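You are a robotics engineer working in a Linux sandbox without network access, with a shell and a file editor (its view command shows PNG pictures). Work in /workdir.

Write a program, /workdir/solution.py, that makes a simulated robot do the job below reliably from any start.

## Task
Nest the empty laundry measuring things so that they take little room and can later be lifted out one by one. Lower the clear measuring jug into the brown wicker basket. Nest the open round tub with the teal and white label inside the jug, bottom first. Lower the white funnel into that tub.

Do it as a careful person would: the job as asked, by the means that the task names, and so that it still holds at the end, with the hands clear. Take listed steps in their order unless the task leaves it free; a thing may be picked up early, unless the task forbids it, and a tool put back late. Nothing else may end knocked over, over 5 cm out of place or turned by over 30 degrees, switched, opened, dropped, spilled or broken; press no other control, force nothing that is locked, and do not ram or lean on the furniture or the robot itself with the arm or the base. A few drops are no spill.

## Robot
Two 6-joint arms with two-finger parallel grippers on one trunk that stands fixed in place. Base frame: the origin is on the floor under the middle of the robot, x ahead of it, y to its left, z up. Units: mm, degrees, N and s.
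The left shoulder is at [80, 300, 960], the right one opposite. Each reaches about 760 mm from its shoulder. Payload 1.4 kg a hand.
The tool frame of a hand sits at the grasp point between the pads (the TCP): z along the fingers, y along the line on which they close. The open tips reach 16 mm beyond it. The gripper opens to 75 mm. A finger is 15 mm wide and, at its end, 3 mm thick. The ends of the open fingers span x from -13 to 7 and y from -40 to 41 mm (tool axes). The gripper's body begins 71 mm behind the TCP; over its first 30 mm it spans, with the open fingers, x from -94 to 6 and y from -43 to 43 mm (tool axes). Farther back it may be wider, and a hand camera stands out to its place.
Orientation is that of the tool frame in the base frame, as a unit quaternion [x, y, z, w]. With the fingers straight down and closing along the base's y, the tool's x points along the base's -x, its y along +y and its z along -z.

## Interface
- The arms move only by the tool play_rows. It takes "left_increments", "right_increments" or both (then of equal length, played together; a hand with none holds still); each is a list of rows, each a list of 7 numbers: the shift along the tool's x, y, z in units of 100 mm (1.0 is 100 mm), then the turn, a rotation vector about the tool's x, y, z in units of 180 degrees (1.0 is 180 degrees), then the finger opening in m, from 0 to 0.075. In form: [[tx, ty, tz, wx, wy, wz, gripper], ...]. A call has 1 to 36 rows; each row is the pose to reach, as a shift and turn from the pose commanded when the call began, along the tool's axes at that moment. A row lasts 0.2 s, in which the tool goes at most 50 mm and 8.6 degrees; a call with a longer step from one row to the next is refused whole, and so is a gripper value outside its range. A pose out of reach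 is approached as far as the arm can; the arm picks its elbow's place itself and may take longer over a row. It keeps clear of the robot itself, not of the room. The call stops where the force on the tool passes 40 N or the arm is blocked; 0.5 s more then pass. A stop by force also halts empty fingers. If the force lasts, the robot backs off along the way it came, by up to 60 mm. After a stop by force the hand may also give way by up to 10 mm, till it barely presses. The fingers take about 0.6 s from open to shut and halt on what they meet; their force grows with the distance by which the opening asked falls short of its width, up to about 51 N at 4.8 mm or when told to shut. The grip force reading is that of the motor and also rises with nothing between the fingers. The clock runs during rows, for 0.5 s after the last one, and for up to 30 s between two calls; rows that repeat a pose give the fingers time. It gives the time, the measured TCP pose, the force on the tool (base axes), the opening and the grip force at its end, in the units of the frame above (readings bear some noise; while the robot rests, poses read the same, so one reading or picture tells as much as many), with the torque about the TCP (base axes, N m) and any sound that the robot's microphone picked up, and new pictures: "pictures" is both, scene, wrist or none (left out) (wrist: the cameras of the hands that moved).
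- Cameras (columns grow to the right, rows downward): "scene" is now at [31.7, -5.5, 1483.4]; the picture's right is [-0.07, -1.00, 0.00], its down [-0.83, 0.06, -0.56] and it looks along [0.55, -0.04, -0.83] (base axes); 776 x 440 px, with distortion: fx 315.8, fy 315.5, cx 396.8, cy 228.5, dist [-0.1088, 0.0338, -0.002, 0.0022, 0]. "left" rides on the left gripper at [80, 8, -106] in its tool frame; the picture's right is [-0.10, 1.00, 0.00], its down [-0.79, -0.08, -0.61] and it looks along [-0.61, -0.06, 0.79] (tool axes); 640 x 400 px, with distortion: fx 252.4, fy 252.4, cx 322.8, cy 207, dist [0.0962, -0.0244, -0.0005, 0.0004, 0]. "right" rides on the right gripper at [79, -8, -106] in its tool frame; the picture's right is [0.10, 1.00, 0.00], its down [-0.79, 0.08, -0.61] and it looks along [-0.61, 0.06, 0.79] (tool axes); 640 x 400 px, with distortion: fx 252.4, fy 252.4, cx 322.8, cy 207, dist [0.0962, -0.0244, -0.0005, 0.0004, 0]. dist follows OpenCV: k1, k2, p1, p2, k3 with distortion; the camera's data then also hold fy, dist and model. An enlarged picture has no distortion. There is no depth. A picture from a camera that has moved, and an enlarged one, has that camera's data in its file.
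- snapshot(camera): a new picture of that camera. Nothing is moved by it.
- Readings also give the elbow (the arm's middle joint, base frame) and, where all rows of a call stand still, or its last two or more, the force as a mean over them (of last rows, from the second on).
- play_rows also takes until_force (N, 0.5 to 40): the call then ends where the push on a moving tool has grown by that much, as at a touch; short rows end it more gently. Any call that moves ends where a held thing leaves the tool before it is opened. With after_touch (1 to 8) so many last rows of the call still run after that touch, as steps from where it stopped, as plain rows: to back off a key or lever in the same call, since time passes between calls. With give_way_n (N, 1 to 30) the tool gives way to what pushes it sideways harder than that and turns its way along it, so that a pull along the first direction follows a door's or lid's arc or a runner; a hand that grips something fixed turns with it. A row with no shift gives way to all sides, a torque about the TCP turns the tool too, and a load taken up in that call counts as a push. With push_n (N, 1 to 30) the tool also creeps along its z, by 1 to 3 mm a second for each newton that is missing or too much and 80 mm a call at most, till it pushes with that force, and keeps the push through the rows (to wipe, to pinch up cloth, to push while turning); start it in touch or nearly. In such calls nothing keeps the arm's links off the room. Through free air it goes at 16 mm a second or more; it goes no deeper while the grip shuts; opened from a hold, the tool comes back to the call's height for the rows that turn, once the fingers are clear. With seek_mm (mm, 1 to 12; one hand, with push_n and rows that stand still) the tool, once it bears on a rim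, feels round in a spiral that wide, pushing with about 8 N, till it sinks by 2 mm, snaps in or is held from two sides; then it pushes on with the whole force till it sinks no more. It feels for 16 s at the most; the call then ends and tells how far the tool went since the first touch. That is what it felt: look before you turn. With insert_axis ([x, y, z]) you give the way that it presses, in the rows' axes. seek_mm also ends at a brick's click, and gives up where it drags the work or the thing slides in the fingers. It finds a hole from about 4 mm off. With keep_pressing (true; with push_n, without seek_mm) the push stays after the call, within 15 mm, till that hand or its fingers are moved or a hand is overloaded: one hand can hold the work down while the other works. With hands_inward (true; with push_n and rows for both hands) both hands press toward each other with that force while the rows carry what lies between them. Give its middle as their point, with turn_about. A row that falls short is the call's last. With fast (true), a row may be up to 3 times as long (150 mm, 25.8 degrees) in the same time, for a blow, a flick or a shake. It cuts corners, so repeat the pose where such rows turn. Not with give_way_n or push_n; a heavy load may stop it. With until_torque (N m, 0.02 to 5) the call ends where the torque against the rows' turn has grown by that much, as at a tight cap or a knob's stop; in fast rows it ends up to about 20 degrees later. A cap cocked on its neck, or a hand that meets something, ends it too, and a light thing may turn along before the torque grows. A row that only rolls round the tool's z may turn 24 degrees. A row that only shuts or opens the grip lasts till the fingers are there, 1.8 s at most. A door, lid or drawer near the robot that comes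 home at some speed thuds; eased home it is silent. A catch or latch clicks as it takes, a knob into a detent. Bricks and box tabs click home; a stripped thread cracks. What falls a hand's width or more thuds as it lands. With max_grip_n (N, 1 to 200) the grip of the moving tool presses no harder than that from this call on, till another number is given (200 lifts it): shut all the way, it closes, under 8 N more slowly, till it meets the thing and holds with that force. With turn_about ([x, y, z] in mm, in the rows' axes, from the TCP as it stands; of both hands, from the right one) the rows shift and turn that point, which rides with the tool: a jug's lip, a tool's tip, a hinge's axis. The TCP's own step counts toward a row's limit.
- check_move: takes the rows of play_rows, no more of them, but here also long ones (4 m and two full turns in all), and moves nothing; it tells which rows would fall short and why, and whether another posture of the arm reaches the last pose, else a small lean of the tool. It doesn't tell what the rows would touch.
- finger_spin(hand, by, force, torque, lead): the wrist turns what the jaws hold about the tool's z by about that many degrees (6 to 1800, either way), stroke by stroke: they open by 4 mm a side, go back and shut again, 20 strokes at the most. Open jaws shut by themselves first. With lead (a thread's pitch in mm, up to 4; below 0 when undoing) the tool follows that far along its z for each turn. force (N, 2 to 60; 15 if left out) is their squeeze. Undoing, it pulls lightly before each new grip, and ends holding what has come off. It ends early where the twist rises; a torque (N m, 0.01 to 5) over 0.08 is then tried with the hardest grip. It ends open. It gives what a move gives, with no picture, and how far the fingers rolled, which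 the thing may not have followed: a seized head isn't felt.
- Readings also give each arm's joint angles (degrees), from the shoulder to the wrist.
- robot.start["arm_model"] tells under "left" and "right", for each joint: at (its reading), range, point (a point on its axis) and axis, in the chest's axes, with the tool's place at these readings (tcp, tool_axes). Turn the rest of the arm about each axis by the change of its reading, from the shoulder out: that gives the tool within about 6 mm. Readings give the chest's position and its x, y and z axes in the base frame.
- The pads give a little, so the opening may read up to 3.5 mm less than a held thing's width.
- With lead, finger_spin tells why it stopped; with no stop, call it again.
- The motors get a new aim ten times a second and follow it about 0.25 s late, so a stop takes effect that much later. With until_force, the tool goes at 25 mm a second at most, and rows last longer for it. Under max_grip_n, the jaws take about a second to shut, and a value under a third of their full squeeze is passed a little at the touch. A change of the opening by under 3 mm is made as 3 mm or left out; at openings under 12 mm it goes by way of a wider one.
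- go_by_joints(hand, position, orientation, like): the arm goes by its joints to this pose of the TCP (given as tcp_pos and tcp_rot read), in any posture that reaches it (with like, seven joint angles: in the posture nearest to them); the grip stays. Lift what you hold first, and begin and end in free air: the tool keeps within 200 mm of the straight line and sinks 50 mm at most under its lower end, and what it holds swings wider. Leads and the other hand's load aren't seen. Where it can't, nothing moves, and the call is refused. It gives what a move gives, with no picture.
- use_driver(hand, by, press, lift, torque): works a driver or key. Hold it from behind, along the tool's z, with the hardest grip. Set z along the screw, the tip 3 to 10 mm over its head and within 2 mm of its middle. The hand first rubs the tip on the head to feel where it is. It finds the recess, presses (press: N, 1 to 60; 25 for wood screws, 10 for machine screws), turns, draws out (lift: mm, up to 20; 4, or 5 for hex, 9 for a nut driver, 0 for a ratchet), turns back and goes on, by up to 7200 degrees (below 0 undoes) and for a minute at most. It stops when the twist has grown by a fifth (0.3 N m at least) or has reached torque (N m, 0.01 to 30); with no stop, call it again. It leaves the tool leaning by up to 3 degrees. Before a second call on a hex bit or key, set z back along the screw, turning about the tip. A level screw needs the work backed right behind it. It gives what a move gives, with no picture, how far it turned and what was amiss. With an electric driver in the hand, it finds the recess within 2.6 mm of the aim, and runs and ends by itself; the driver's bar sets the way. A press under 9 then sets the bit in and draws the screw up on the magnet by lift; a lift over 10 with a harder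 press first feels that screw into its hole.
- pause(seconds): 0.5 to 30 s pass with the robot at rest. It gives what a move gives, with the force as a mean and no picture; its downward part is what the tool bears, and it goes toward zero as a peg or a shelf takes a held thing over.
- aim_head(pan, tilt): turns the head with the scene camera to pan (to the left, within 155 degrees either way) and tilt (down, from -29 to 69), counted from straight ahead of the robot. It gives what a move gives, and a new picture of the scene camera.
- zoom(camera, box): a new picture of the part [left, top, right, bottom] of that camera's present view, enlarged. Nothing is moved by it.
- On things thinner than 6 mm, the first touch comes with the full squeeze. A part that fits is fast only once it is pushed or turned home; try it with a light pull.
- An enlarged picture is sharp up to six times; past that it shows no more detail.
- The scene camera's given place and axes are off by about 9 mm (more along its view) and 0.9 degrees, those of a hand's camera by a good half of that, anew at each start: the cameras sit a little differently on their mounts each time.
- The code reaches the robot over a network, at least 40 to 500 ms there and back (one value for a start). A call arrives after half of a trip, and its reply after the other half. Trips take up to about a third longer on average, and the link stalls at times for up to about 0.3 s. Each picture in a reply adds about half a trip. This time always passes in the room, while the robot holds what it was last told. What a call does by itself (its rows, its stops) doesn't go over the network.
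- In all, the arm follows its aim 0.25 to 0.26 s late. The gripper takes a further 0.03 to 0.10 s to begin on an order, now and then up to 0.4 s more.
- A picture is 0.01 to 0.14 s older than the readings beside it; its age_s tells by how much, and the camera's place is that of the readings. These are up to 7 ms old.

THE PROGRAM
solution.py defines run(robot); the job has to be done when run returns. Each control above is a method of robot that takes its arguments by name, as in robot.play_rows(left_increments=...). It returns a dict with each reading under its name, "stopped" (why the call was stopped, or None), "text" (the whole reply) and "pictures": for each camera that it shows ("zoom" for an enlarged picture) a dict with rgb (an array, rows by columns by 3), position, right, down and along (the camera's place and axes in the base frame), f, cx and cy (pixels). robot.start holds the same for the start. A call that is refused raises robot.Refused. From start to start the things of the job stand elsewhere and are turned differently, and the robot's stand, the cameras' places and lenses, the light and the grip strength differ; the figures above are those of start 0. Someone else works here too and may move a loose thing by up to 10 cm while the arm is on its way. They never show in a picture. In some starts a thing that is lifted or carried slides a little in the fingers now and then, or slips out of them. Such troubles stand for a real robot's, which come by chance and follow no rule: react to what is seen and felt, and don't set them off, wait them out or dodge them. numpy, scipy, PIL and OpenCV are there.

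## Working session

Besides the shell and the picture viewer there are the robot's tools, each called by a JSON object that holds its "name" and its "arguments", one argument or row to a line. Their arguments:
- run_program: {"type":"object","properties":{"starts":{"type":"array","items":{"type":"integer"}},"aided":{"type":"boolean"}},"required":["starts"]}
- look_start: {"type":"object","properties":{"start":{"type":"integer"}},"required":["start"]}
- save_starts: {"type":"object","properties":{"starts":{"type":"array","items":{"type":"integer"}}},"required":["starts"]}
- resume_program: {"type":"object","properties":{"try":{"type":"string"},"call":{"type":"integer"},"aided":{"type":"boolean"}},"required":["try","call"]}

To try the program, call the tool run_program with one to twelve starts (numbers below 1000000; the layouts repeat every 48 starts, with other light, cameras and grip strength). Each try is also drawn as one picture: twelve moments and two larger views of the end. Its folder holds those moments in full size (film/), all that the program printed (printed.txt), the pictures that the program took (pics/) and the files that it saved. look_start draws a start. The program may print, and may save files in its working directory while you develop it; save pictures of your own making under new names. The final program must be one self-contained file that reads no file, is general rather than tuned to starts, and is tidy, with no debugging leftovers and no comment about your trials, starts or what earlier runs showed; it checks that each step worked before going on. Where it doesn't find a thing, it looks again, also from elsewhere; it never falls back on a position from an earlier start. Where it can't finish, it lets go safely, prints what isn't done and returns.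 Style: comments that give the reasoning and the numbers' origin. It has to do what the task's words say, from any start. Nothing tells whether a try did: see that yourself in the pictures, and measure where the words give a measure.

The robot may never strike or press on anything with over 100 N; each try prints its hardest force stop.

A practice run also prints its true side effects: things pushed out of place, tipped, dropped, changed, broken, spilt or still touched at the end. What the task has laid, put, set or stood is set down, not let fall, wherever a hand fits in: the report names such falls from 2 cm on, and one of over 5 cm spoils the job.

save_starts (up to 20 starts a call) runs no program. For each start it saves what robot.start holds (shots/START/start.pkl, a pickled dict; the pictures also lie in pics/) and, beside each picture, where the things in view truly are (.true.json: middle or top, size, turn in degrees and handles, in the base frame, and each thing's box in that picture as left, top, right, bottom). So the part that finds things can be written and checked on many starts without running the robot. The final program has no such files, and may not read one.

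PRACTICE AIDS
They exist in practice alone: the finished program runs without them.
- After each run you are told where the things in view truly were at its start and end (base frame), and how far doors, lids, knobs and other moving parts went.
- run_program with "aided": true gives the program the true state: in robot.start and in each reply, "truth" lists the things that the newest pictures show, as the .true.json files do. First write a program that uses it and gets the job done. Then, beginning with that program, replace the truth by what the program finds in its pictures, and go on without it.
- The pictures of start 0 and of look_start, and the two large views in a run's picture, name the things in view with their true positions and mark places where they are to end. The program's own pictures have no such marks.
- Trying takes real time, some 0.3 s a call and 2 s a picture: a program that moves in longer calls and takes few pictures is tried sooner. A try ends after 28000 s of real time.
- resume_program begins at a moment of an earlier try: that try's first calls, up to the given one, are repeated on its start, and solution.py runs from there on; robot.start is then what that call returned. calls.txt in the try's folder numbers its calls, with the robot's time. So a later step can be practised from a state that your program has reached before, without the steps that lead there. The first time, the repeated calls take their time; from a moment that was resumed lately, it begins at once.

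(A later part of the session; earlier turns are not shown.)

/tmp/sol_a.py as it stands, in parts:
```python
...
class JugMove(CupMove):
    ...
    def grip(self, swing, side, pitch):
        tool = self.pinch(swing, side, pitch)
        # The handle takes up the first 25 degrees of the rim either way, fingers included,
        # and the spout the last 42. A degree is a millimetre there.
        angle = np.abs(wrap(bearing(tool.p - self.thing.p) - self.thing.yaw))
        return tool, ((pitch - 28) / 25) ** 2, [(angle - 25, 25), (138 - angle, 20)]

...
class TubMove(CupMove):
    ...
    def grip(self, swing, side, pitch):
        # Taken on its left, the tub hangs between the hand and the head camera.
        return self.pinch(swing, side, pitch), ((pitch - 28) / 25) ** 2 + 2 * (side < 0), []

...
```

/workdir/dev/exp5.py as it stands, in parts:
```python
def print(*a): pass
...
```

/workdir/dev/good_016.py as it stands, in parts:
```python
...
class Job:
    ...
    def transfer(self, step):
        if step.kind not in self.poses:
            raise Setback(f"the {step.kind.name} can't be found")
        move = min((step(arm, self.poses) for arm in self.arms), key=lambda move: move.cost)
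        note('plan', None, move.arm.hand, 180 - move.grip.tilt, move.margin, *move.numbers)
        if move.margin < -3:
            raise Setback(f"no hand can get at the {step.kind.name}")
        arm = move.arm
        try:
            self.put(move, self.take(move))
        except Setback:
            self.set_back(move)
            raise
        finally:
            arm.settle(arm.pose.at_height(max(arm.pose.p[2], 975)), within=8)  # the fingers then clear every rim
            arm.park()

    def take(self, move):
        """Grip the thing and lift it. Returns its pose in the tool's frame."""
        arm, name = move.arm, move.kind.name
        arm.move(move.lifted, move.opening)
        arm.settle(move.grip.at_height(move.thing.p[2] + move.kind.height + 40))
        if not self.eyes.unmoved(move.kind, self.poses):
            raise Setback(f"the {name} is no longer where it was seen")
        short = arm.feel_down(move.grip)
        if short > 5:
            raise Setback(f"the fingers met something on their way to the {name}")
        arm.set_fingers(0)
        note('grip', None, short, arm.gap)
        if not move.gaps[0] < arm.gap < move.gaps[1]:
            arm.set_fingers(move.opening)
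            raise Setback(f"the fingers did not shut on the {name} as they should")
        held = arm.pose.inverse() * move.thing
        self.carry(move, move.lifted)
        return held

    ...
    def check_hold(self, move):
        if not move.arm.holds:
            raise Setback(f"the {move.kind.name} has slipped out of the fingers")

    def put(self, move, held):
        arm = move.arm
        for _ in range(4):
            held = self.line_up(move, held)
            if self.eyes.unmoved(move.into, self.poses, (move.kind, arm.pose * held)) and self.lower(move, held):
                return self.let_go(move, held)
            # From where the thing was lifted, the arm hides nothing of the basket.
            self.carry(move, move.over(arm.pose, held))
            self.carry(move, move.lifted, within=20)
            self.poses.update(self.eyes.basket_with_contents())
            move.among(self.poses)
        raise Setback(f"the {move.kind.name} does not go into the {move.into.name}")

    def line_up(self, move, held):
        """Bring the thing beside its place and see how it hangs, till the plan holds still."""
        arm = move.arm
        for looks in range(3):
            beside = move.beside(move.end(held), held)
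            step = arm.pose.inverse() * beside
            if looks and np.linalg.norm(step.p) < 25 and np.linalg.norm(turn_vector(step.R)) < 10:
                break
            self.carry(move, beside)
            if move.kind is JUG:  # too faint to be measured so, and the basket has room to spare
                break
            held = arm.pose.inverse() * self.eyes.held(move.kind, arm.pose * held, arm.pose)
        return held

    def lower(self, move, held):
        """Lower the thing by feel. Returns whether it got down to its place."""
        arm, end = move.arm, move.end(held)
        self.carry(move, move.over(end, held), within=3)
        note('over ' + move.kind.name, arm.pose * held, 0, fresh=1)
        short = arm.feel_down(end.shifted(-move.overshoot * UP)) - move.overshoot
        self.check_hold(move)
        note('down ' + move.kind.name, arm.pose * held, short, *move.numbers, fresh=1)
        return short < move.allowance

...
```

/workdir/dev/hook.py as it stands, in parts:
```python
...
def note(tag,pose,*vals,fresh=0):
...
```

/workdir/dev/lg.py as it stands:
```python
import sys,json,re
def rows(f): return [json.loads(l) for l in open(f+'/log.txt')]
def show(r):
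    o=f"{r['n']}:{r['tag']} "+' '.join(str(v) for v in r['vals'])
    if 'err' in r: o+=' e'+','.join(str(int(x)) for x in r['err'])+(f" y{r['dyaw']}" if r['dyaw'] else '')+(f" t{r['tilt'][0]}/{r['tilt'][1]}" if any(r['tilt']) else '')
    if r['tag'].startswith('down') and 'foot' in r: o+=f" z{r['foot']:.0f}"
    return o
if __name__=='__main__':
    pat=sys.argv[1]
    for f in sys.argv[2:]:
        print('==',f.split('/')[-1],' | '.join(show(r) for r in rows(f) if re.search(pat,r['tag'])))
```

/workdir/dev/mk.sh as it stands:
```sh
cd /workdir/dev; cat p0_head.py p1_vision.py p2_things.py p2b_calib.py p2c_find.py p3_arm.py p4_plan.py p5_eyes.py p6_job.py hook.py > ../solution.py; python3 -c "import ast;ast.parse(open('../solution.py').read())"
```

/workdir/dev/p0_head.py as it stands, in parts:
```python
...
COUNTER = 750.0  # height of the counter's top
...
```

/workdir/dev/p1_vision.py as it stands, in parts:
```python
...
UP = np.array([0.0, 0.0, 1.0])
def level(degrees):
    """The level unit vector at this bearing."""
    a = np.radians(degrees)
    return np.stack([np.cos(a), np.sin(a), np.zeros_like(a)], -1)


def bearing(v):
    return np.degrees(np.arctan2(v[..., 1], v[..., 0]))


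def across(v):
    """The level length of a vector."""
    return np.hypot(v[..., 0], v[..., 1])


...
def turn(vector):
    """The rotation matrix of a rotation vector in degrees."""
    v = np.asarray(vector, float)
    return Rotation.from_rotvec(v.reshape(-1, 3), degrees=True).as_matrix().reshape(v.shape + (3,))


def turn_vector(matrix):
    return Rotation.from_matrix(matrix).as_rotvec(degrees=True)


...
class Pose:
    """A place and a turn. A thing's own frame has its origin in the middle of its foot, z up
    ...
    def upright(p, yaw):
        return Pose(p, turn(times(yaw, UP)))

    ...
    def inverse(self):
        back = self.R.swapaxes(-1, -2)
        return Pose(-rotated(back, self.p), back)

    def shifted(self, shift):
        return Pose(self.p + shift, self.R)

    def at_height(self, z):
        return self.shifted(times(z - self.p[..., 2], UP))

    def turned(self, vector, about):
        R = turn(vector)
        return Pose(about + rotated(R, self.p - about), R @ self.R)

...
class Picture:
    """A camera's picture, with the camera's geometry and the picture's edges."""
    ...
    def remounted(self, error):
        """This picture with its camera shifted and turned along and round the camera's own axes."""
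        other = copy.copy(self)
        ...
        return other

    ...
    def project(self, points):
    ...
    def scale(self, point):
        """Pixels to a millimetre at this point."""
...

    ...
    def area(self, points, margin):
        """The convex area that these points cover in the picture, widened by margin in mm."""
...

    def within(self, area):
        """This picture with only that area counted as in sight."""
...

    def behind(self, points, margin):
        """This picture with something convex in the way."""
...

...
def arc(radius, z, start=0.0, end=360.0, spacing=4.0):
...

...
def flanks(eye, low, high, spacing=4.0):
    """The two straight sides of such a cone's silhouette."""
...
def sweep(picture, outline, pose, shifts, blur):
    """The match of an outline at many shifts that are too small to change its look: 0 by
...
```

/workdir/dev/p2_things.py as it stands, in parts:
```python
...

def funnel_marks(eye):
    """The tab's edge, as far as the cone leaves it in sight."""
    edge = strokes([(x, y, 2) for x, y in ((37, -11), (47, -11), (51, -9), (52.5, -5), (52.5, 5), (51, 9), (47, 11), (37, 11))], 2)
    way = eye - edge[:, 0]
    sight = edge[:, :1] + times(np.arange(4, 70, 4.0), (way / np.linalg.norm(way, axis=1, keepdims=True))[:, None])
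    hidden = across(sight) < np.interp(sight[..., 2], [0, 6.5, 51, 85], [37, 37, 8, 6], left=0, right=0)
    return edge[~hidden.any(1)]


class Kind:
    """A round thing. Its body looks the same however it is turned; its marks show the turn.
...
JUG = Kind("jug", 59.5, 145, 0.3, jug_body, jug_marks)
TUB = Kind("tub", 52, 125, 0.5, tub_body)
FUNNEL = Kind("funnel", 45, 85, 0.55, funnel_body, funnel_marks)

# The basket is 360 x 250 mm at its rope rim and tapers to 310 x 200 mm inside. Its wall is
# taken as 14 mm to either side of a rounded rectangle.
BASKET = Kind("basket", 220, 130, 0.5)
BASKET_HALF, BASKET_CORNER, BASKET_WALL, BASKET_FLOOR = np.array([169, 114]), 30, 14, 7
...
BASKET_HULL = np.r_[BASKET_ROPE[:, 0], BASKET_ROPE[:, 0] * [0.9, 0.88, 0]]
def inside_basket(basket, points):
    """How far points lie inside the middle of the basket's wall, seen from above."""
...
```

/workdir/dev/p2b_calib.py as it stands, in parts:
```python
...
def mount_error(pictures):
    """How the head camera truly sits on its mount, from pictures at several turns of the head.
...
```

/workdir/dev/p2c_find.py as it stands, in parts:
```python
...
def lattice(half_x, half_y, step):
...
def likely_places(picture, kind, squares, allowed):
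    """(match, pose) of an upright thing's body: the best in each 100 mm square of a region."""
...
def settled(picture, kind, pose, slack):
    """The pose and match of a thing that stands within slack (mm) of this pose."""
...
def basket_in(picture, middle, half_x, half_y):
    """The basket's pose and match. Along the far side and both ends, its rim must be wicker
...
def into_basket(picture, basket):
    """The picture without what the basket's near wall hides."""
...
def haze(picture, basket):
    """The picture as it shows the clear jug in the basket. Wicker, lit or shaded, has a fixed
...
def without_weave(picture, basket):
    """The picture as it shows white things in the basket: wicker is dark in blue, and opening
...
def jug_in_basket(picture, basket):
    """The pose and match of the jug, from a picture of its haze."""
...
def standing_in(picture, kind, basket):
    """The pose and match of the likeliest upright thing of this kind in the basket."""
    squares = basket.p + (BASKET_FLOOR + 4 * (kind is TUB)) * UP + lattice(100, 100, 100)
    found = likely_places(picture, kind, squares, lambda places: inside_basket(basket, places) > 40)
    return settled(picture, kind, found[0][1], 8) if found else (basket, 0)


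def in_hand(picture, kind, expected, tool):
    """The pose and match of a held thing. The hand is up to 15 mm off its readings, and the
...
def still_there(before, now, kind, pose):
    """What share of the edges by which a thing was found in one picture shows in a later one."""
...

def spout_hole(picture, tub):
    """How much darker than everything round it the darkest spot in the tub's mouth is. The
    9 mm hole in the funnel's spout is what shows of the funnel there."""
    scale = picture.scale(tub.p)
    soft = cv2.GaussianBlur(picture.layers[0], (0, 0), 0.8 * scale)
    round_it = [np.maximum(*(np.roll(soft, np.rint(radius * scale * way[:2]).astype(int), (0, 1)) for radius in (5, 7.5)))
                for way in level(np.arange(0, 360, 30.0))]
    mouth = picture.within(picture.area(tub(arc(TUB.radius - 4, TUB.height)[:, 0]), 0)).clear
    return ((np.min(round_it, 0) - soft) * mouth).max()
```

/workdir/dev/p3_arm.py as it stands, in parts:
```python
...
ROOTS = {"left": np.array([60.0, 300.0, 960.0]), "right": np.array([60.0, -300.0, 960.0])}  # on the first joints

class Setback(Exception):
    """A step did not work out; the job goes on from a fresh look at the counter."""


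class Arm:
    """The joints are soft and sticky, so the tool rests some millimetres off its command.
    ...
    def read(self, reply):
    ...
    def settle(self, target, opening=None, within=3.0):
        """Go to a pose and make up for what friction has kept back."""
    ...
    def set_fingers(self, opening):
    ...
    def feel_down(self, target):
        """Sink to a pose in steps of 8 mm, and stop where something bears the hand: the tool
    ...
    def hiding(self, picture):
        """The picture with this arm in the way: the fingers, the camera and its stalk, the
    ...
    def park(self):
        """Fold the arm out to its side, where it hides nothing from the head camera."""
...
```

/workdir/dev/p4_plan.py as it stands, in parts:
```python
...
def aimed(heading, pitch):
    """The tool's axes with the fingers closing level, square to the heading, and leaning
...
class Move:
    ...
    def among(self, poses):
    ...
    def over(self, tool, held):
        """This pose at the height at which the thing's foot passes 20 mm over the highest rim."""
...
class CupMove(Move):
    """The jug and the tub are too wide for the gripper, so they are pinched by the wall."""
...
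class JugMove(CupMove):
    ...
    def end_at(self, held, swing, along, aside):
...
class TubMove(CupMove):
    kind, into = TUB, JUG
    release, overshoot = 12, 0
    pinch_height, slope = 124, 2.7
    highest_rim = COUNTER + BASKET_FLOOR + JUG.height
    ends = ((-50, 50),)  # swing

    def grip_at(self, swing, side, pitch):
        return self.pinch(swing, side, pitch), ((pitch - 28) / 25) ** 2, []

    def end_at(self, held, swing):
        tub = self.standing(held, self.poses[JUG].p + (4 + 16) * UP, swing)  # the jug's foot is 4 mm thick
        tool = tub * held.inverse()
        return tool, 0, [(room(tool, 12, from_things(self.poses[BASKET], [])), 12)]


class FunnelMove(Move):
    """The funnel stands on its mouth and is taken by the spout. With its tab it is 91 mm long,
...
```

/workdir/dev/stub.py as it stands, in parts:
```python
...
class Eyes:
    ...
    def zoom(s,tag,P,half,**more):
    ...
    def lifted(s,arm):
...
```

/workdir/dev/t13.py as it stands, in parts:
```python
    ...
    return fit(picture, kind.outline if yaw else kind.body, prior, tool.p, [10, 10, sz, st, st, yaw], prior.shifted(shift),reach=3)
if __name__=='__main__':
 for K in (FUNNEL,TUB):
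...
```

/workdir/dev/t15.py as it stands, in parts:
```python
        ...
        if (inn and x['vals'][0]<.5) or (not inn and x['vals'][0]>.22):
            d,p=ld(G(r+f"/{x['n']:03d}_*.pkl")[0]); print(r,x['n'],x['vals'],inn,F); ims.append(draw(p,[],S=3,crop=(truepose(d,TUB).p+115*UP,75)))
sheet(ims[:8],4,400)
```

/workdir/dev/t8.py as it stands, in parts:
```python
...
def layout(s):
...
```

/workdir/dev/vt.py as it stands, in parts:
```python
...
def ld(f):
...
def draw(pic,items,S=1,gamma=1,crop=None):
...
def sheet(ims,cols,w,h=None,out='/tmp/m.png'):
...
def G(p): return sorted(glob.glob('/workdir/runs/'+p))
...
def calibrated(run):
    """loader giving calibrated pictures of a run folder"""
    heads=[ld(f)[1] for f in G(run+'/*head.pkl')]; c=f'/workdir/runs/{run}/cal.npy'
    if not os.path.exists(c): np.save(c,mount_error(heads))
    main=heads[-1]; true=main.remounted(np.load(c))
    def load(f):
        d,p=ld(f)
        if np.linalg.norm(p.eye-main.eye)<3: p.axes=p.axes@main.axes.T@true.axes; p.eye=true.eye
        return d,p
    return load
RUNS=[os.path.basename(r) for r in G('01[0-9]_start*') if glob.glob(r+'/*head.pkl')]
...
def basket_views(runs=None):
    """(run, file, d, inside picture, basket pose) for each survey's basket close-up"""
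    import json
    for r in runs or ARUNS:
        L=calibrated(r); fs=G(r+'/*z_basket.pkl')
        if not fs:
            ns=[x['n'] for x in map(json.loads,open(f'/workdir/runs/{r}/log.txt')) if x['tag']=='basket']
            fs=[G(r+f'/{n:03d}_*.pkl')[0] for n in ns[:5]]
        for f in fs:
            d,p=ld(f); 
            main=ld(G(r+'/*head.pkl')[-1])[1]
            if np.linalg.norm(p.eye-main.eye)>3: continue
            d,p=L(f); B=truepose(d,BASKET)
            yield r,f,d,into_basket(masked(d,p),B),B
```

```bash
cd /workdir/dev; cat > t18.py <<'E'
from vt import *
import json
def holes(runs):
    for r in runs:
        L=calibrated(r); rows=[json.loads(l) for l in open(f'/workdir/runs/{r}/log.txt')]
        for i,x in enumerate(rows):
            if x['tag']=='hole':
                tub=Pose(rows[i-1]['p'],rows[i-1]['R']); T,F=x['truth']['tub'],x['truth'].get('funnel',[0,0])
                d,p=L(G(r+f"/{x['n']:03d}_*.pkl")[0])
                if np.linalg.norm(p.eye-ld(G(r+'/*head.pkl')[-1])[1].eye)>40 or abs(p.eye[1]-L(G(r+'/*head.pkl')[-1])[1].eye[1])>1: continue
                yield r,x,d,p,tub,bool(np.hypot(T[0]-F[0],T[1]-F[1])<45)
RR=[r for r in RUNS if r>'015' and os.path.exists(f'/workdir/runs/{r}/log.txt')]
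if __name__=='__main__':
    A=[];B=[];seen=set()
    for r,x,d,p,tub,isin in holes(RR):
        if (r,isin) in seen: continue
        seen.add((r,isin))
        im=cv2.resize(draw(p,[],2,1,(tub([0,0,115]),65)),(260,260)); cv2.putText(im,f"{r[-2:]} {x['vals'][0]}",(2,14),0,.5,(255,0,0),1)
        (A if isin else B).append(im)
    print(len(A),len(B),p.scale(tub.p))
    sheet(A+B[:18-len(A)],6,260)
E
python3 t18.py
```

```text
14 17 1.1972006130467423
```

View /tmp/m.png

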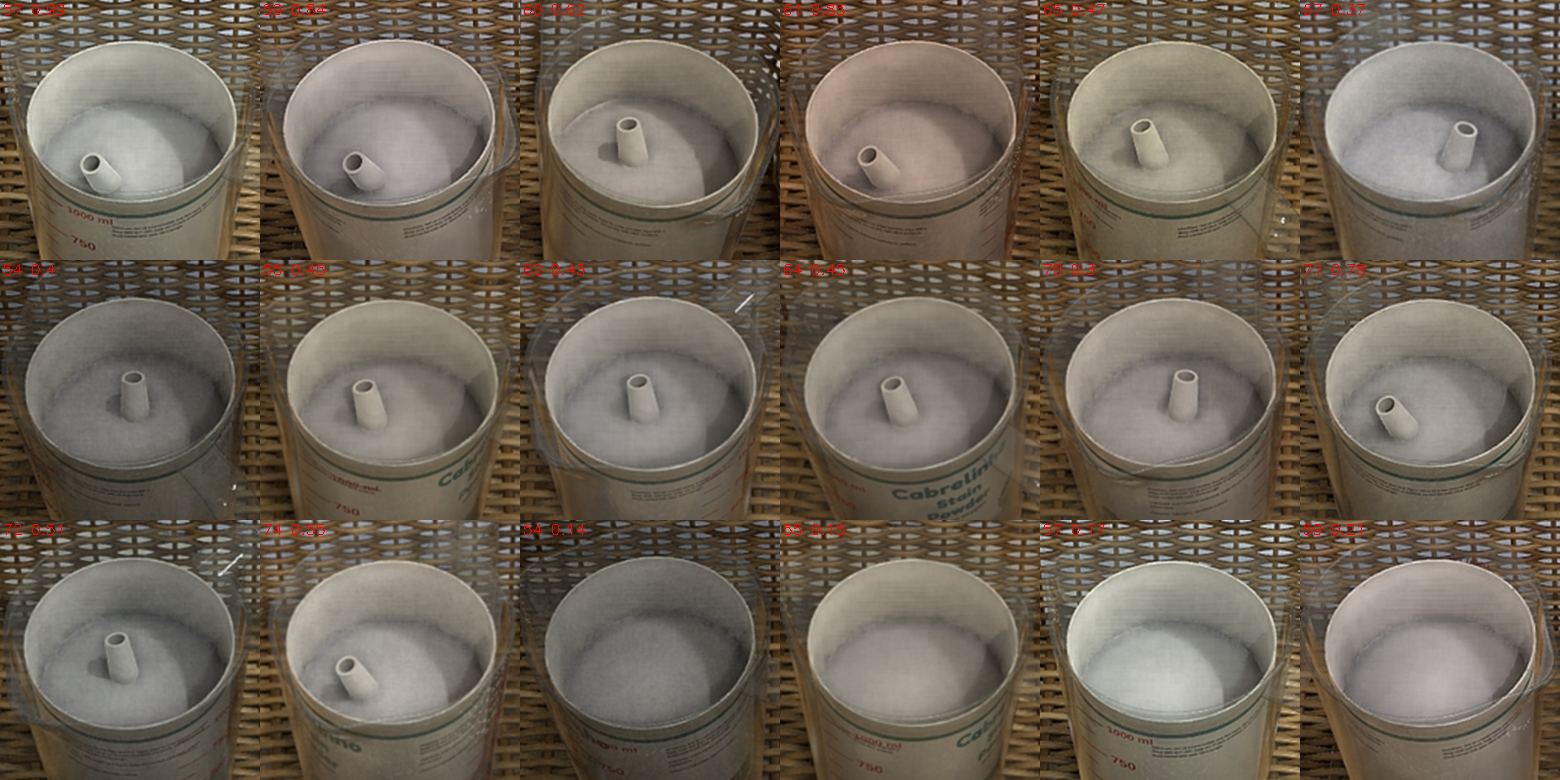

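```bash
cd /workdir/dev; cat > t19.py <<'E'
from t18 import *
def spout(eye):
    return np.concatenate([flanks(eye, (7.2, 66), (6, 85), 2), arc(4.5, 85, spacing=1.5)])
def spout_in(picture, tub):
    mouth = picture.within(picture.area(tub(arc(TUB.radius - 3, TUB.height)[:, 0]), 0))
    best=0,None
    for yaw in range(0,360,20):
        pose = tub*Pose.upright(19*UP,yaw)*Pose([-7,0,0],turn([0,19,0]))
        sh=lattice(14,14,1)
        s=sweep(mouth,spout,pose,sh,0.7)
        if s.max()>best[0]: best=s.max(),pose.shifted(sh[s.argmax()]),sh[s.argmax()]
    return best
A=[];B=[];ims=[]
for r,x,d,p,tub,isin in holes(RR):
    b=spout_in(p,tub)
    (A if isin else B).append(round(float(b[0]),2))
    if isin: print(r,round(b[0],2),b[2])
print(sorted(A),sorted(B))
E
python3 t19.py
```

```text
015_start57 0.86 [7. 6. 0.]
015_start59 0.9 [2. 1. 0.]
015_start60 0.86 [ 0. -4.  0.]
015_start61 0.84 [7. 3. 0.]
015_start65 0.82 [0. 1. 0.]
015_start67 0.73 [4. 1. 0.]
016_start54 0.72 [-2.  3.  0.]
016_start55 0.88 [-1.  0.  0.]
016_start62 0.88 [-3. -2.  0.]
016_start64 0.88 [-3.  0.  0.]
016_start70 0.85 [3. 3. 0.]
016_start71 0.86 [7. 2. 0.]
016_start72 0.82 [ 0. -2.  0.]
016_start74 0.86 [6. 2. 0.]
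[0.72, 0.73, 0.82, 0.82, 0.84, 0.85, 0.86, 0.86, 0.86, 0.86, 0.88, 0.88, 0.88, 0.9] [0.23, 0.25, 0.26, 0.27, 0.28, 0.28, 0.29, 0.3, 0.31, 0.32, 0.32, 0.38, 0.4, 0.4, 0.41, 0.41, 0.42, 0.43, 0.43, 0.44]
```

```bash
cd /workdir/dev; python3 lg.py 'down funnel' ../runs/015_* ../runs/016_* | cut -c1-150; cat t8.py; time python3 t8.py | cut -c1-200
```

```text
== 015_start54 
== 015_start55 
== 015_start57 38:down funnel -9.13 60.0 -6.01 39.88 e-6,-5,-3 y1 t23/19 z796
== 015_start59 44:down funnel -2.73 50.52 0.74 29.21 e-4,-2,2 y1 t22/20 z787
== 015_start60 37:down funnel -3.12 -0.38 2.27 3.2 e1,0,-3 y1 t21/22 z765
== 015_start61 37:down funnel -8.09 42.06 -0.44 29.07 e-4,-2,3 t22/19 z782
== 015_start62 
== 015_start64 
== 015_start65 45:down funnel 2.01 18.03 -8.03 5.7 e-12,2,2 y-2 t22/26 z765
== 015_start67 37:down funnel -0.25 -31.49 -3.51 29.77 e2,-2,-3 y-2 t22/22 z795
== 016_start54 51:down funnel -4.44 -20.41 -2.82 12.34 e0,0,-3 y1 t21/21 z773
== 016_start55 37:down funnel 0.38 13.67 -0.45 7.1 e3,-2,-3 t22/21 z773
== 016_start62 44:down funnel -0.84 8.72 -1.44 3.06 e-1,-2,-2 y2 t22/21 z765
== 016_start64 37:down funnel 2.7 1.94 0.8 0.13 e0,1,0 y-1 t21/23 z765
== 016_start70 37:down funnel -10.68 -25.91 -3.31 19.77 e2,-3,0 y1 t22/21 z770
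== 016_start71 59:down funnel -8.7 23.94 9.81 16.02 e-3,0,-1 y1 t24/23 z766
== 016_start72 37:down funnel 0.84 9.29 -5.16 2.25 e4,-3,0 y4 t21/24 z761
== 016_start74 37:down funnel -3.54 36.94 0.79 26.41 e-4,3,3 t21/19 z784
from vt import *
import json,time
def layout(s):
    T={}
    for f in glob.glob(f'../shots/{s}/**/*.true.json',recursive=True):
        j=json.load(open(f)); j=j['things'] if isinstance(j,dict) and 'things' in j else j
        for t in j: T[t['name']]=t
    out={}
    for k,n in NAME.items():
        if n not in T: return None
        t=T[n]; c=np.array(t['centre']); c[2]=750
        out[k]=Pose.upright(c-{JUG:15,FUNNEL:7.5}.get(k,0)*level(t['yaw']),t['yaw'])
    return out
def desc(root,T): 
    return f"sw{wrap(heading_of(T)-bearing(T.p-root)):4.0f} p{180-T.tilt:3.0f}"
class A:
    def __init__(s,h): s.hand=h; s.root=ROOTS[h]
if __name__=='__main__':
  for s in range(30):
    P=layout(s)
    if not P: continue
    o=f'{s:2d}'; t0=time.time()
    for M in (JugMove,TubMove,FunnelMove):
        m=min((M(A(h),P) for h in ROOTS),key=lambda m:m.cost); g=m.grip; r=m.root; held=g.inverse()*P[M.kind]; e=m.end(held); P[M.kind]=e*held
        b=m.beside(e,held); v=in_sight(b,(b*held)([0,0,M.kind.height/2]))[0]
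        o+=f' |{m.arm.hand[0]} {desc(r,g)}>{desc(r,e)} m{m.margin:3.0f} v{v:3.0f}'
    print(o,'drop',round(m.numbers[2]),f'{time.time()-t0:.0f}s')
 0 |r sw -32 p 40>sw  17 p 40 m 24 v103 |l sw  -6 p 34>sw   1 p 34 m 25 v 90 |r sw  50 p 62>sw  56 p 45 m  3 v 23 drop 16 2s
 1 |r sw -36 p 33>sw -20 p 33 m 19 v 86 |l sw  -0 p 37>sw  -2 p 37 m 25 v 90 |r sw  67 p 59>sw   8 p 37 m  3 v 24 drop 3 2s
 2 |r sw  -8 p 35>sw  14 p 35 m 20 v102 |l sw  -7 p 32>sw  -2 p 32 m 25 v 91 |r sw  26 p 54>sw   4 p 32 m  3 v 36 drop 0 2s
 3 |r sw  31 p 60>sw  40 p 60 m  9 v 31 |l sw  -7 p 37>sw   4 p 37 m 25 v 94 |r sw -36 p 59>sw  49 p 59 m  3 v 24 drop 36 2s
 4 |r sw  -0 p 40>sw -12 p 40 m 20 v 87 |l sw   2 p 44>sw   4 p 44 m 25 v 82 |r sw -25 p 58>sw -14 p 42 m  3 v 48 drop 9 2s
 5 |r sw  50 p 35>sw  -2 p 35 m 24 v 96 |l sw  -6 p 37>sw   3 p 37 m 25 v 87 |r sw -70 p 57>sw  -1 p 40 m  3 v 52 drop 8 2s
 6 |r sw  52 p 38>sw   1 p 38 m 24 v 89 |l sw  -7 p 28>sw  -7 p 28 m 45 v 97 |r sw -49 p 56>sw  -1 p 40 m  3 v 47 drop 7 2s
 7 |r sw  -7 p 38>sw   5 p 38 m 23 v 99 |l sw  -6 p 37>sw   4 p 37 m 25 v 86 |r sw  -7 p 55>sw  -6 p 38 m  3 v 51 drop 5 2s
 8 |r sw -39 p 38>sw -46 p 38 m 18 v 59 |l sw  -6 p 40>sw   5 p 40 m 25 v 83 |r sw  22 p 62>sw  14 p 40 m  7 v 38 drop 0 2s
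 9 |r sw -18 p 45>sw   8 p 45 m 17 v 98 |l sw  -6 p 44>sw   7 p 44 m 25 v 80 |r sw  44 p 59>sw  32 p 42 m  3 v 20 drop 8 2s
10 |r sw -31 p 41>sw  10 p 41 m 23 v100 |l sw  -7 p 35>sw   2 p 35 m 25 v 90 |r sw -11 p 37>sw -11 p 59 m  3 v  7 drop 28 2s
11 |r sw  27 p 46>sw   6 p 46 m 13 v 91 |l sw  -7 p 30>sw  -4 p 30 m 25 v 98 |r sw  33 p 59>sw  36 p 43 m  3 v 12 drop 11 2s
12 |r sw  -3 p 36>sw   3 p 36 m 24 v 99 |l sw   5 p 39>sw  -6 p 39 m 25 v 90 |r sw  30 p 58>sw   5 p 36 m  5 v 35 drop 0 2s
13 |r sw -47 p 46>sw  -5 p 46 m 12 v 85 |l sw  10 p 50>sw  -6 p 50 m 12 v 87 |r sw  34 p 62>sw  33 p 46 m  3 v 16 drop 17 2s
14 |r sw -36 p 30>sw -25 p 30 m 23 v 81 |l sw  -7 p 28>sw  -6 p 28 m 28 v 95 |r sw -16 p 54>sw   2 p 36 m  3 v 48 drop 3 2s
16 |r sw  -0 p 39>sw  -4 p 39 m 23 v 87 |l sw  -7 p 28>sw  -6 p 28 m 29 v 99 |r sw  11 p 58>sw -12 p 40 m  3 v 40 drop 6 2s
17 |r sw -32 p 43>sw  12 p 43 m 20 v102 |l sw   3 p 43>sw   1 p 43 m 25 v 84 |r sw  16 p 62>sw  26 p 41 m  5 v 30 drop 0 2s
18 |r sw  -0 p 60>sw -24 p 60 m  9 v 49 |l sw  -5 p 49>sw   9 p 49 m 15 v 79 |r sw  44 p 58>sw -27 p 58 m  3 v 25 drop 36 2s
19 |r sw   5 p 47>sw  -0 p 47 m 12 v 89 |l sw  -7 p 40>sw   5 p 40 m 25 v 87 |r sw -44 p 57>sw -12 p 46 m  3 v 49 drop 23 2s
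22 |r sw -49 p 39>sw  -5 p 39 m 14 v 89 |l sw  -6 p 32>sw  -1 p 32 m 25 v 94 |r sw -16 p 56>sw -12 p 40 m  3 v 46 drop 7 2s
23 |r sw  15 p 35>sw  -4 p 35 m 23 v 94 |l sw  -6 p 36>sw   3 p 36 m 25 v 88 |r sw  58 p 61>sw  59 p 44 m  3 v 27 drop 16 2s
24 |r sw   1 p 31>sw -30 p 31 m 16 v 77 |l sw  -7 p 28>sw  -6 p 28 m 25 v 97 |r sw -28 p 54>sw  -7 p 36 m  3 v 46 drop 3 2s
25 |r sw  43 p 36>sw  -8 p 36 m 24 v 83 |l sw  -4 p 30>sw  -7 p 30 m 25 v 97 |r sw -31 p 26>sw  40 p 48 m  3 v 39 drop 23 2s
26 |r sw -49 p 45>sw   1 p 45 m 12 v 92 |l sw   8 p 44>sw  -6 p 44 m 25 v 90 |r sw  19 p 59>sw  35 p 43 m  3 v 17 drop 11 2s
27 |r sw  -8 p 47>sw   3 p 47 m 11 v 85 |l sw  -7 p 28>sw  -6 p 28 m 36 v101 |r sw  56 p 62>sw -23 p 45 m  3 v 30 drop 16 2s
28 |r sw  14 p 44>sw   6 p 44 m 19 v 98 |l sw  -5 p 44>sw   8 p 44 m 25 v 79 |r sw  41 p 62>sw  38 p 43 m  3 v 27 drop 8 2s
29 |r sw -19 p 40>sw   6 p 40 m 25 v 95 |l sw  -7 p 31>sw  -2 p 31 m 25 v 95 |r sw  13 p 30>sw  14 p 51 m  3 v 44 drop 31 2s
real	0m55.064s
user	0m52.897s
sys	0m2.305s
```

```bash
cd /workdir/dev; python3 - <<'E'
import json,glob,numpy as np
for d in sorted(glob.glob('../runs/01[3-6]_*')):
    try: rows=[json.loads(l) for l in open(d+'/log.txt')]
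    except: continue
    last={}
    for r in rows:
        for k,v in r.get('truth',{}).items():
            if k in last and 12<np.hypot(v[0]-last[k][0],v[1]-last[k][1])<130 and abs(v[2]-last[k][2])<3: print(d[-11:],r['n'],r['tag'],k,last[k][:2],'->',round(v[0]-last[k][0]),round(v[1]-last[k][1]),'yaw',v[3]-last[k][3])
            last[k]=v
E
python3 tab.py 2>/dev/null | cut -c1-150 | head -32
```

```text
014_start48 18 basket jug [469.0, -6.0] -> -3 74 yaw 0.0
014_start48 37 over tub tub [481.0, 169.0] -> -8 -89 yaw 0.0
014_start54 27 over jug jug [436.0, -30.0] -> -1 91 yaw 0.0
015_start54 25 over tub tub [439.0, 163.0] -> -4 -84 yaw -3.0
015_start55 14 over jug jug [486.0, -106.0] -> -5 95 yaw 1.0
015_start55 25 over tub tub [496.0, 100.0] -> -3 -90 yaw 0.0
015_start57 25 over tub tub [549.0, 92.0] -> -9 -90 yaw 0.0
015_start57 37 over funnel funnel [516.0, -74.0] -> 13 85 yaw 0.0
015_start59 22 STOP tub [419.0, 551.0] -> -18 -7 yaw -8.0
015_start59 32 over tub tub [498.0, 173.0] -> -7 -89 yaw 0.0
015_start60 25 over tub tub [489.0, 4.0] -> -3 -92 yaw 1.0
015_start60 36 over funnel funnel [499.0, -169.0] -> 2 92 yaw 1.0
015_start61 14 over jug jug [542.0, -57.0] -> -4 91 yaw 1.0
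015_start61 25 over tub tub [544.0, 132.0] -> -9 -89 yaw 0.0
015_start61 36 over funnel funnel [524.0, -30.0] -> -1 90 yaw 1.0
015_start62 12 unmoved jug jug [467.0, -316.0] -> -73 -40 yaw -2.0
015_start62 22 over jug jug [449.0, -72.0] -> 0 89 yaw 0.0
015_start65 12 unmoved jug jug [566.0, -317.0] -> -49 52 yaw -2.0
015_start65 22 over jug jug [505.0, -120.0] -> 0 86 yaw 1.0
015_start65 33 over tub tub [530.0, 70.0] -> -3 -85 yaw 0.0
016_start54 22 STOP tub [479.0, 397.0] -> -30 8 yaw -42.0
016_start54 29 STOP tub [455.0, 408.0] -> -37 48 yaw 315.0
016_start54 39 over tub tub [449.0, 145.0] -> -5 -87 yaw 1.0
016_start55 14 over jug jug [484.0, -108.0] -> -1 91 yaw 0.0
016_start62 14 over jug jug [447.0, -80.0] -> 0 92 yaw 0.0
016_start62 22 unmoved tub tub [479.0, 320.0] -> -8 89 yaw -2.0
016_start62 43 over funnel funnel [458.0, -57.0] -> -2 92 yaw 0.0
016_start70 25 over tub tub [486.0, 142.0] -> -1 -88 yaw 1.0
016_start71 12 unmoved jug jug [484.0, -279.0] -> -14 -64 yaw -2.0
016_start71 22 over jug jug [494.0, -69.0] -> 2 90 yaw -1.0
016_start71 30 STOP tub [507.0, 316.0] -> -41 43 yaw 2.0
016_start71 37 STOP tub [467.0, 360.0] -> -53 25 yaw -5.0
016_start72 14 over jug jug [462.0, -57.0] -> -1 91 yaw 1.0
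016_start72 25 over tub tub [462.0, 140.0] -> -7 -90 yaw 1.0
016_start72 36 over funnel funnel [472.0, -26.0] -> -2 91 yaw 0.0
```

```bash
cd /workdir/dev; nproc; cat > t20.py <<'E'
from t8 import *
from multiprocessing import Pool
PM=float(sys.argv[1])
CupMove.grips=(-60,60),(-1,1),(15,PM); FunnelMove.grips=(-70,70),(-1,1),(15,max(62,PM))
def one(a):
    s,seed=a; P=layout(s)
    if not P: return None
    g=np.random.default_rng(s*100+seed)
    for k in (JUG,TUB,FUNNEL):
        for _ in range(50):
            q=P[k].shifted(g.uniform(60,100)*level(g.uniform(0,360)))
            if inside_basket(P[BASKET],q.p)<-k.radius-25 and q.p[0]>330 and all(across(q.p-P[o].p)>k.radius+o.radius+30 for o in (JUG,TUB,FUNNEL) if o is not k): P[k]=q;break
    out=[]
    for M in (JugMove,TubMove,FunnelMove):
        m=min((M(A(h),P) for h in ROOTS),key=lambda m:m.cost); held=m.grip.inverse()*P[M.kind]
        out.append((s,M.kind.name,P[M.kind].p[:2].round().tolist(),round(float(across(P[M.kind].p-m.root))),round(m.margin),round(180-m.grip.tilt),round(m.numbers[-1])))
        P[M.kind]=m.end_at(held,*m.numbers)[0]*held
    return out
if __name__=='__main__':
    with Pool(os.cpu_count()) as p: R=[r for r in p.map(one,[(s,k) for s in range(30) for k in range(3)]) if r]
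    bad=[o for r in R for o in r if o[4]<-3]; print(len(R),'bad',bad)
    print('funnel drops >36:',[o[6] for r in R for o in r if o[1]=='funnel' and o[6]>36])
E
export OMP_NUM_THREADS=1; time python3 t20.py 60; python3 t20.py 75
```

```text
2
81 bad []
funnel drops >36: [37, 37]
81 bad []
funnel drops >36: [40, 39]
real	1m15.359s
user	2m19.622s
sys	0m7.157s
```

```bash
cd /workdir/dev; cp p5_eyes.py old_p5.py; cp p6_job.py old_p6.py; python3 - <<'E'
import re
s=open('p2c_find.py').read()
i=s.index('def spout_hole')
s=s[:i]+'''def spout_in(picture, tub):
    """The best match of the funnel's spout in the tub's mouth, which is all that shows of the
    funnel there. It rests on its tab, and so leans by about 19 degrees to any side."""
    mouth = picture.within(picture.area(tub(arc(TUB.radius - 3, TUB.height)[:, 0]), 0))
    leaning = Pose([-7, 0, 19], turn([0, 19, 0]))
    return max(sweep(mouth, funnel_spout, tub * Pose.upright(np.zeros(3), yaw) * leaning, lattice(14, 14, 1), 0.7).max()
               for yaw in range(0, 360, 20))
'''
open('p2c_find.py','w').write(s)
s=open('p2_things.py').read()
s=s.replace('''def funnel_marks(eye):''','''def funnel_spout(eye):
    return np.concatenate([flanks(eye, (7.2, 66), (6, 85), 2), arc(4.5, 85, spacing=1.5)])


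def funnel_marks(eye):''')
open('p2_things.py','w').write(s)
s=open('p4_plan.py').read()
s=s.replace("pinch_height, slope = 124, 2.7","pinch_height, slope = 119, 2.7")
s=s.replace('''        tool = tub * held.inverse()
        return tool, 0, [(room''','''        tool = tub * held.inverse()
        # The gap round the tub is 5 mm. Setting the tub 3 mm off centre makes room for the outer finger.
        tool = tool.shifted(3 * level(bearing(tub.p - tool.p)))
        return tool, 0, [(room''')
open('p4_plan.py','w').write(s)
E
cat > p5_eyes.py <<'E'


# ---------------------------------------------------------------- looking
# Where things are is kept in a dict of poses by kind. Each limit on a match lies between what
# the thing gives when it is there and what wicker, tiles and cloth give by chance.

def in_basket(poses, kind):
    return kind in poses and inside_basket(poses[BASKET], poses[kind].p) > 0


def nested(poses, kind):
    """Whether a thing is where the job wants it. Side by side, two would be twice as far apart."""
    if kind is JUG:
        return in_basket(poses, JUG)
    outer = JUG if kind is TUB else TUB
    return nested(poses, outer) and kind in poses and across(poses[kind].p - poses[outer].p) < 45


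class Eyes:
    """The head camera, helped by those of the hands where it misses something."""
    TILT = 55  # shows the counter from its near edge to beyond the arms' reach

    def __init__(self, robot, arms):
        self.robot, self.arms, self.found_in = robot, arms, {}
        self.error = np.zeros(6)
        turns = (-35, 40), (35, 40), (0, 20), (0, self.TILT)
        self.error = mount_error([self.aim(pan, tilt) for pan, tilt in turns])

    def aim(self, pan, tilt=TILT):
        self.told = Picture(self.robot.aim_head(pan=pan, tilt=tilt)["pictures"]["scene"])
        return self.past_arms(self.told.remounted(self.error))

    def past_arms(self, picture):
        for arm in self.arms:
            picture = arm.hiding(picture)
        return picture

    def close_up(self, point, half):
        """An enlarged picture of what lies within half (mm) of a point."""
        true = self.told.remounted(self.error)
        size, reach_px = np.array([true.width, true.height]), half * true.scale(point)
        middle = true.project(point).clip(0, size)
        box = np.r_[middle - reach_px, middle + reach_px].clip(0, np.tile(size, 2))
        picture = Picture(self.robot.zoom(camera="scene", box=box.astype(int).tolist())["pictures"]["zoom"])
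        picture.eye, picture.axes = true.eye, picture.axes @ self.told.axes.T @ true.axes
        return self.past_arms(picture)

    def basket_view(self, basket):
        return self.close_up(basket.p + 90 * UP, 170)

    def view_of(self, kind, pose, margin=45):
        return self.close_up(pose([0, 0, kind.height / 2]), margin + kind.height / 2)

    def hand_view(self, arm):
        """A picture of this arm's half of the counter, from its hand."""
        arm.move(Pose(arm.root + [220, 0, 40], aimed(0, 10)))
        picture = Picture(self.robot.snapshot(camera=arm.hand)["pictures"][arm.hand])
        arm.park()
        return picture

    def survey(self):
        """The poses of all the things that can be found. While one is missing it is looked for
        again, with the head turned to either side and then from the hands."""
        best = {}
        for pan, from_hands in ((0, False), (20, False), (-20, False), (0, True)):
            best = max(best, self.look_round(pan, from_hands), key=len)
            if len(best) == 4:
                break
        if pan:
            self.aim(0)
        return best

    def look_round(self, pan, from_hands):
        poses = self.basket_with_contents(pan)
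        if not poses or len(poses) == 4:
            return poses
        if from_hands:
            # A hand camera may be some degrees off, which is 40 mm on the counter, so the head
            # still measures the place. Having two witnesses, it needs less of a match.
            tiles, slack, lenience = [self.hand_view(arm) for arm in self.arms], 40, 0.8
        else:
            tiles, slack, lenience = [self.close_up(np.array([510, y, COUNTER + 50]), 240) for y in (-330, 330)], 12, 1
        for kind in (TUB, FUNNEL, JUG):  # the faintest last, when the others' places are ruled out
            if kind not in poses:
                self.look_on_counter(kind, poses, tiles, slack, lenience * kind.sure)
        return poses

    def basket_with_contents(self, pan=0):
        rough = basket_in(self.aim(pan), np.array([550, 0, COUNTER]), 180, 500)[0]
        view = self.basket_view(rough)
        basket, match = basket_in(view, rough.p, 24, 24)
        note('basket', basket, match)
        if match < BASKET.sure:
            return {}
        poses, inside = {BASKET: basket}, into_basket(view, basket)
        tub, match = standing_in(inside, TUB, basket)
        note('nested tub', tub, match)
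        if match > TUB.sure:
            poses[TUB], self.found_in[TUB] = tub, inside
            note('hole', None, spout_in(inside, tub))
            if spout_in(inside, tub) > FUNNEL.sure:
                poses[FUNNEL] = tub
            inside = inside.behind(tub(TUB.hull()), 3)
            if FUNNEL not in poses:  # it may have missed the tub
                view = without_weave(inside, basket)
                funnel, match = standing_in(view, FUNNEL, basket)
                note('loose funnel', funnel, match)
                if match > 0.8 * FUNNEL.sure:
                    poses[FUNNEL], self.found_in[FUNNEL] = funnel, view
        self.found_in[JUG] = haze(inside, basket)
        jug, match = jug_in_basket(self.found_in[JUG], basket)
        note('nested jug', jug, match)
        if match > 0.85 * JUG.sure and (TUB not in poses or across(jug.p - tub.p) > 100):
            poses[JUG] = jug
        elif TUB in poses:
            poses[JUG] = tub.shifted(-JUG_FOOT * UP)  # round the tub, the jug hardly shows
        return poses

    def look_on_counter(self, kind, poses, tiles, slack, sure):
        """Look closely at the two likeliest places in the tiles, and enter the thing if it is there."""
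        hull = poses[BASKET](BASKET_HULL)

        def free(places):
            return np.all([across(places - pose.p) > 80 for other, pose in poses.items() if other is not BASKET]
                          + [inside_basket(poses[BASKET], places) < -30], axis=0)

        squares = np.array([550, 0, COUNTER]) + lattice(200, 700, 100)
        places = [found for tile in tiles for found in likely_places(tile.behind(hull, 8), kind, squares, free)]
        for _, place in sorted(places, key=lambda one: -one[0])[:2]:
            view = self.view_of(kind, place, 33 + slack).behind(hull, 8)
            pose, match = settled(view, kind, place, slack)
            note('counter ' + kind.name, pose, match, _)
            if match > sure:
                poses[kind], self.found_in[kind] = pose, view
                return

    def unmoved(self, kind, poses, carried=None):
        """Whether a thing is still where it was found. `carried` is (kind, pose) of a held thing."""
        pose, basket = poses[kind], poses[BASKET]
        view = self.basket_view(basket) if in_basket(poses, kind) else self.view_of(kind, pose)
        if carried:
            view = view.behind(carried[1](carried[0].hull()), 8)
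        if kind is BASKET:
            now, match = basket_in(view, basket.p, 24, 24)
            note('unmoved basket', now, match)
            return match > 0.7 * BASKET.sure and across(now.p - basket.p) < 8
        if kind is JUG and in_basket(poses, JUG):
            view = haze(into_basket(view, basket), basket)
        if kind is FUNNEL and in_basket(poses, FUNNEL):
            view = without_weave(view, basket)
        note('unmoved ' + kind.name, pose, still_there(self.found_in[kind], view, kind, pose))
        return still_there(self.found_in[kind], view, kind, pose) > 0.45

    def held(self, kind, expected, tool):
        """The pose of a held thing as it is seen, or as expected if it can't be made out."""
        pose, match = in_hand(self.view_of(kind, expected), kind, expected, tool)
        note('expected ' + kind.name, expected, 0)
        note('held ' + kind.name, pose, match)
        return pose if match > 0.4 else expected

    def came_along(self, kind, put, lifted):
        """Whether a thing shows better where the hand would have lifted it than where it was put."""
        view = self.close_up(put.p + kind.height * UP, 130)
        there, here = (sweep(view, kind.body, pose, lattice(12, 12, 2), 1.2).max() for pose in (put, lifted))
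        note('along ' + kind.name, None, there, here)
        return here > max(there, 0.8 * kind.sure)
E
cat > p6_job.py <<'E'


# ---------------------------------------------------------------- the job

class Setback(Exception):
    """A step did not work out; the job goes on from a fresh look at the counter."""


class Impasse(Exception):
    """Going on would not help, or would do harm."""


class Job:
    def __init__(self, robot):
        self.arms = [Arm(robot, hand) for hand in ROOTS]
        for arm in self.arms:
            arm.move(Pose(arm.pose.p + 90 * UP, aimed(0, 15)))  # the hands start as low as the things' rims
            arm.park()
        self.eyes = Eyes(robot, self.arms)
        self.poses = {}

    def left_to_do(self):
        """Look at everything afresh. Returns the steps whose result does not show, in their order."""
        self.poses = self.eyes.survey()
        return [step for step in (JugMove, TubMove, FunnelMove) if not nested(self.poses, step.kind)]

    def transfer(self, step):
        """Move one thing to its place, with the arm that is better placed for it."""
        for kind in (BASKET, step.kind):
            if kind not in self.poses:
                raise Impasse(f"the {kind.name} can't be found")
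        move = min((step(arm, self.poses) for arm in self.arms), key=lambda move: move.cost)
        note('plan', None, move.arm.hand, 180 - move.grip.tilt, move.margin, *move.numbers)
        if move.margin < -3:  # the hand's model is some millimetres too large
            raise Setback(f"no hand can get at the {step.kind.name}")
        try:
            self.put(move, self.take(move))
        except Setback:
            self.set_back(move)
            move.arm.withdraw()
            raise
        move.arm.withdraw()

    def go(self, move, target, within=5, opening=None):
        """Move through free air, and see that it was free and that nothing was lost on the way."""
        arm = move.arm
        arm.settle(target, opening, within)
        self.check_hold(move)
        if arm.stopped:
            raise Setback(f"the {arm.hand} arm was stopped on its way")

    def check_hold(self, move):
        if move.arm.opening == 0 and not move.arm.holds:
            raise Setback(f"the {move.kind.name} has slipped out of the fingers")

    def take(self, move):
        """Grip the thing and lift it. Returns its pose in the tool's frame."""
        arm, name = move.arm, move.kind.name
        self.go(move, move.lifted, within=30, opening=move.opening)
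        self.go(move, move.grip.at_height(move.thing.p[2] + move.kind.height + 40), within=3)
        if not self.eyes.unmoved(move.kind, self.poses):
            raise Setback(f"the {name} is no longer where it was seen")
        short = arm.feel_down(move.grip)
        if short > 5:
            raise Setback(f"the fingers met something on their way to the {name}")
        arm.set_fingers(0)
        note('grip', None, short, arm.gap)
        if not move.gaps[0] < arm.gap < move.gaps[1]:
            arm.set_fingers(move.opening)
            raise Setback(f"the fingers did not shut on the {name} as they should")
        held = arm.pose.inverse() * move.thing
        self.go(move, move.lifted)
        return held

    def put(self, move, held):
        """Bring the held thing to its place. If that place has moved or is missed, look again."""
        arm = move.arm
        for _ in range(4):
            held = self.line_up(move, held)
            if self.eyes.unmoved(move.into, self.poses, (move.kind, arm.pose * held)) and self.lower(move, held):
                return self.let_go(move, held)
            note('AGAIN', None, 0)
            self.go(move, move.over(arm.pose, held))
            self.go(move, move.lifted, within=20)  # from there, the arm hides nothing of the basket
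            self.poses.update(self.eyes.basket_with_contents())
            move.among(self.poses)
        raise Setback(f"the {move.kind.name} does not go into the {move.into.name}")

    def line_up(self, move, held):
        """Bring the thing beside its place and see how it hangs, till the plan holds still."""
        arm = move.arm
        for looks in range(3):
            beside = move.beside(move.end(held), held)
            step = arm.pose.inverse() * beside
            # Over a short step, the errors of the hand's readings stay what they were.
            if looks and np.linalg.norm(step.p) < 25 and np.linalg.norm(turn_vector(step.R)) < 10:
                break
            self.go(move, beside)
            if move.kind is JUG:  # too faint to be measured so, and the basket has room to spare
                break
            held = arm.pose.inverse() * self.eyes.held(move.kind, arm.pose * held, arm.pose)
        return held

    def lower(self, move, held):
        """Lower the thing by feel. Returns whether it got down to its place."""
        arm, end = move.arm, move.end(held)
        self.go(move, move.over(end, held), within=3)
        note('over ' + move.kind.name, arm.pose * held, 0, fresh=1)
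        short = arm.feel_down(end.shifted(-move.overshoot * UP)) - move.overshoot
        self.check_hold(move)
        note('down ' + move.kind.name, arm.pose * held, short, *move.numbers, fresh=1)
        return short < move.allowance

    def let_go(self, move, held):
        arm = move.arm
        if move.kind is not TUB:
            return arm.set_fingers(move.release)
        # The outer finger has no room to open, so the hand gives way toward the tub's middle.
        inward = level(bearing((arm.pose * held).p - arm.pose.p))
        arm.move(arm.pose.shifted(4 * inward), move.release)
        arm.set_fingers(move.release)
        # That finger is a wedge between tub and jug, and could lift both. Rolling the hand
        # inward about the fingertip takes it off both walls. A lift of 45 mm then shows whether
        # it is free, with the jug still deep in the basket if it is not.
        seated, low = self.poses[JUG].shifted(JUG_FOOT * UP), arm.pose
        for roll in (12, 20, 26):
            rolled = low.turned(roll * np.cross(UP, inward), low([0, 0, 16]) - move.release / 2 * inward)
            arm.settle(rolled)
            arm.settle(rolled.shifted(45 * UP), within=6)
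            if not self.eyes.came_along(TUB, seated, seated.shifted(arm.pose.p - rolled.p)):
                return
            note('HANGS', None, 0)
        arm.settle(rolled)
        raise Impasse("the tub clings to the open fingers, so the hand stays where it is")

    def set_back(self, move):
        """Stand what the hand still holds where it was taken from, and open the fingers."""
        arm = move.arm
        if arm.holds:
            arm.settle(arm.pose.at_height(move.lifted.p[2]), within=8)
            arm.settle(move.lifted)
            arm.feel_down(move.grip.shifted(-10 * UP))
        if arm.opening == 0:
            arm.set_fingers(move.release)


def run(robot):
    job = Job(robot)
    steps = job.left_to_do()
    for _ in range(9):  # the three steps, and six more tries among them
        if not steps:
            break
        try:
            job.transfer(steps[0])
        except Setback as why:
            note('SETBACK', None, str(why))
            print(f"Looking again: {why}.")
        except Impasse as why:
            note('SETBACK', None, str(why))
            print(f"Giving up: {why}.")
            break
        steps = job.left_to_do()
    for step in steps:
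        print(f"Not done: the {step.kind.name} is not seen in the {step.into.name}.")
E
python3 - <<'E'
s=open('p3_arm.py').read()
s=s.replace('''class Setback(Exception):
    """A step did not work out; the job goes on from a fresh look at the counter."""


''','')
s+='''
    def withdraw(self):
        """Go straight up till the fingers clear every rim, and park."""
        self.settle(self.pose.at_height(max(self.pose.p[2], 975)), within=8)
        self.park()
'''
open('p3_arm.py','w').write(s)
s=open('p2_things.py').read()
s=s.replace('''FUNNEL = Kind("funnel", 45, 85, 0.55, funnel_body, funnel_marks)
''','''FUNNEL = Kind("funnel", 45, 85, 0.55, funnel_body, funnel_marks)
JUG_FOOT = 4  # the thickness of its floor
''')
open('p2_things.py','w').write(s)
s=open('p4_plan.py').read()
s=s.replace("self.poses[JUG].p + (4 + 16) * UP, swing)  # the jug's foot is 4 mm thick","self.poses[JUG].p + (JUG_FOOT + 16) * UP, swing)")
open('p4_plan.py','w').write(s)
s=open('p2c_find.py').read()
s=s.replace("(BASKET_FLOOR + 4 * (kind is TUB))","(BASKET_FLOOR + JUG_FOOT * (kind is TUB))")
open('p2c_find.py','w').write(s)
E
cat > mkf.sh <<'E'
cd /workdir/dev; cat p0_head.py p1_vision.py p2_things.py p2b_calib.py p2c_find.py p3_arm.py p4_plan.py p5_eyes.py p6_job.py | grep -v '^ *note(' > ../solution.py; python3 -c "import ast;ast.parse(open('../solution.py').read())"; python3 -m pyflakes ../solution.py 2>/dev/null
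E
sh mkf.sh; sh mk.sh
```

```text
(no output)
```

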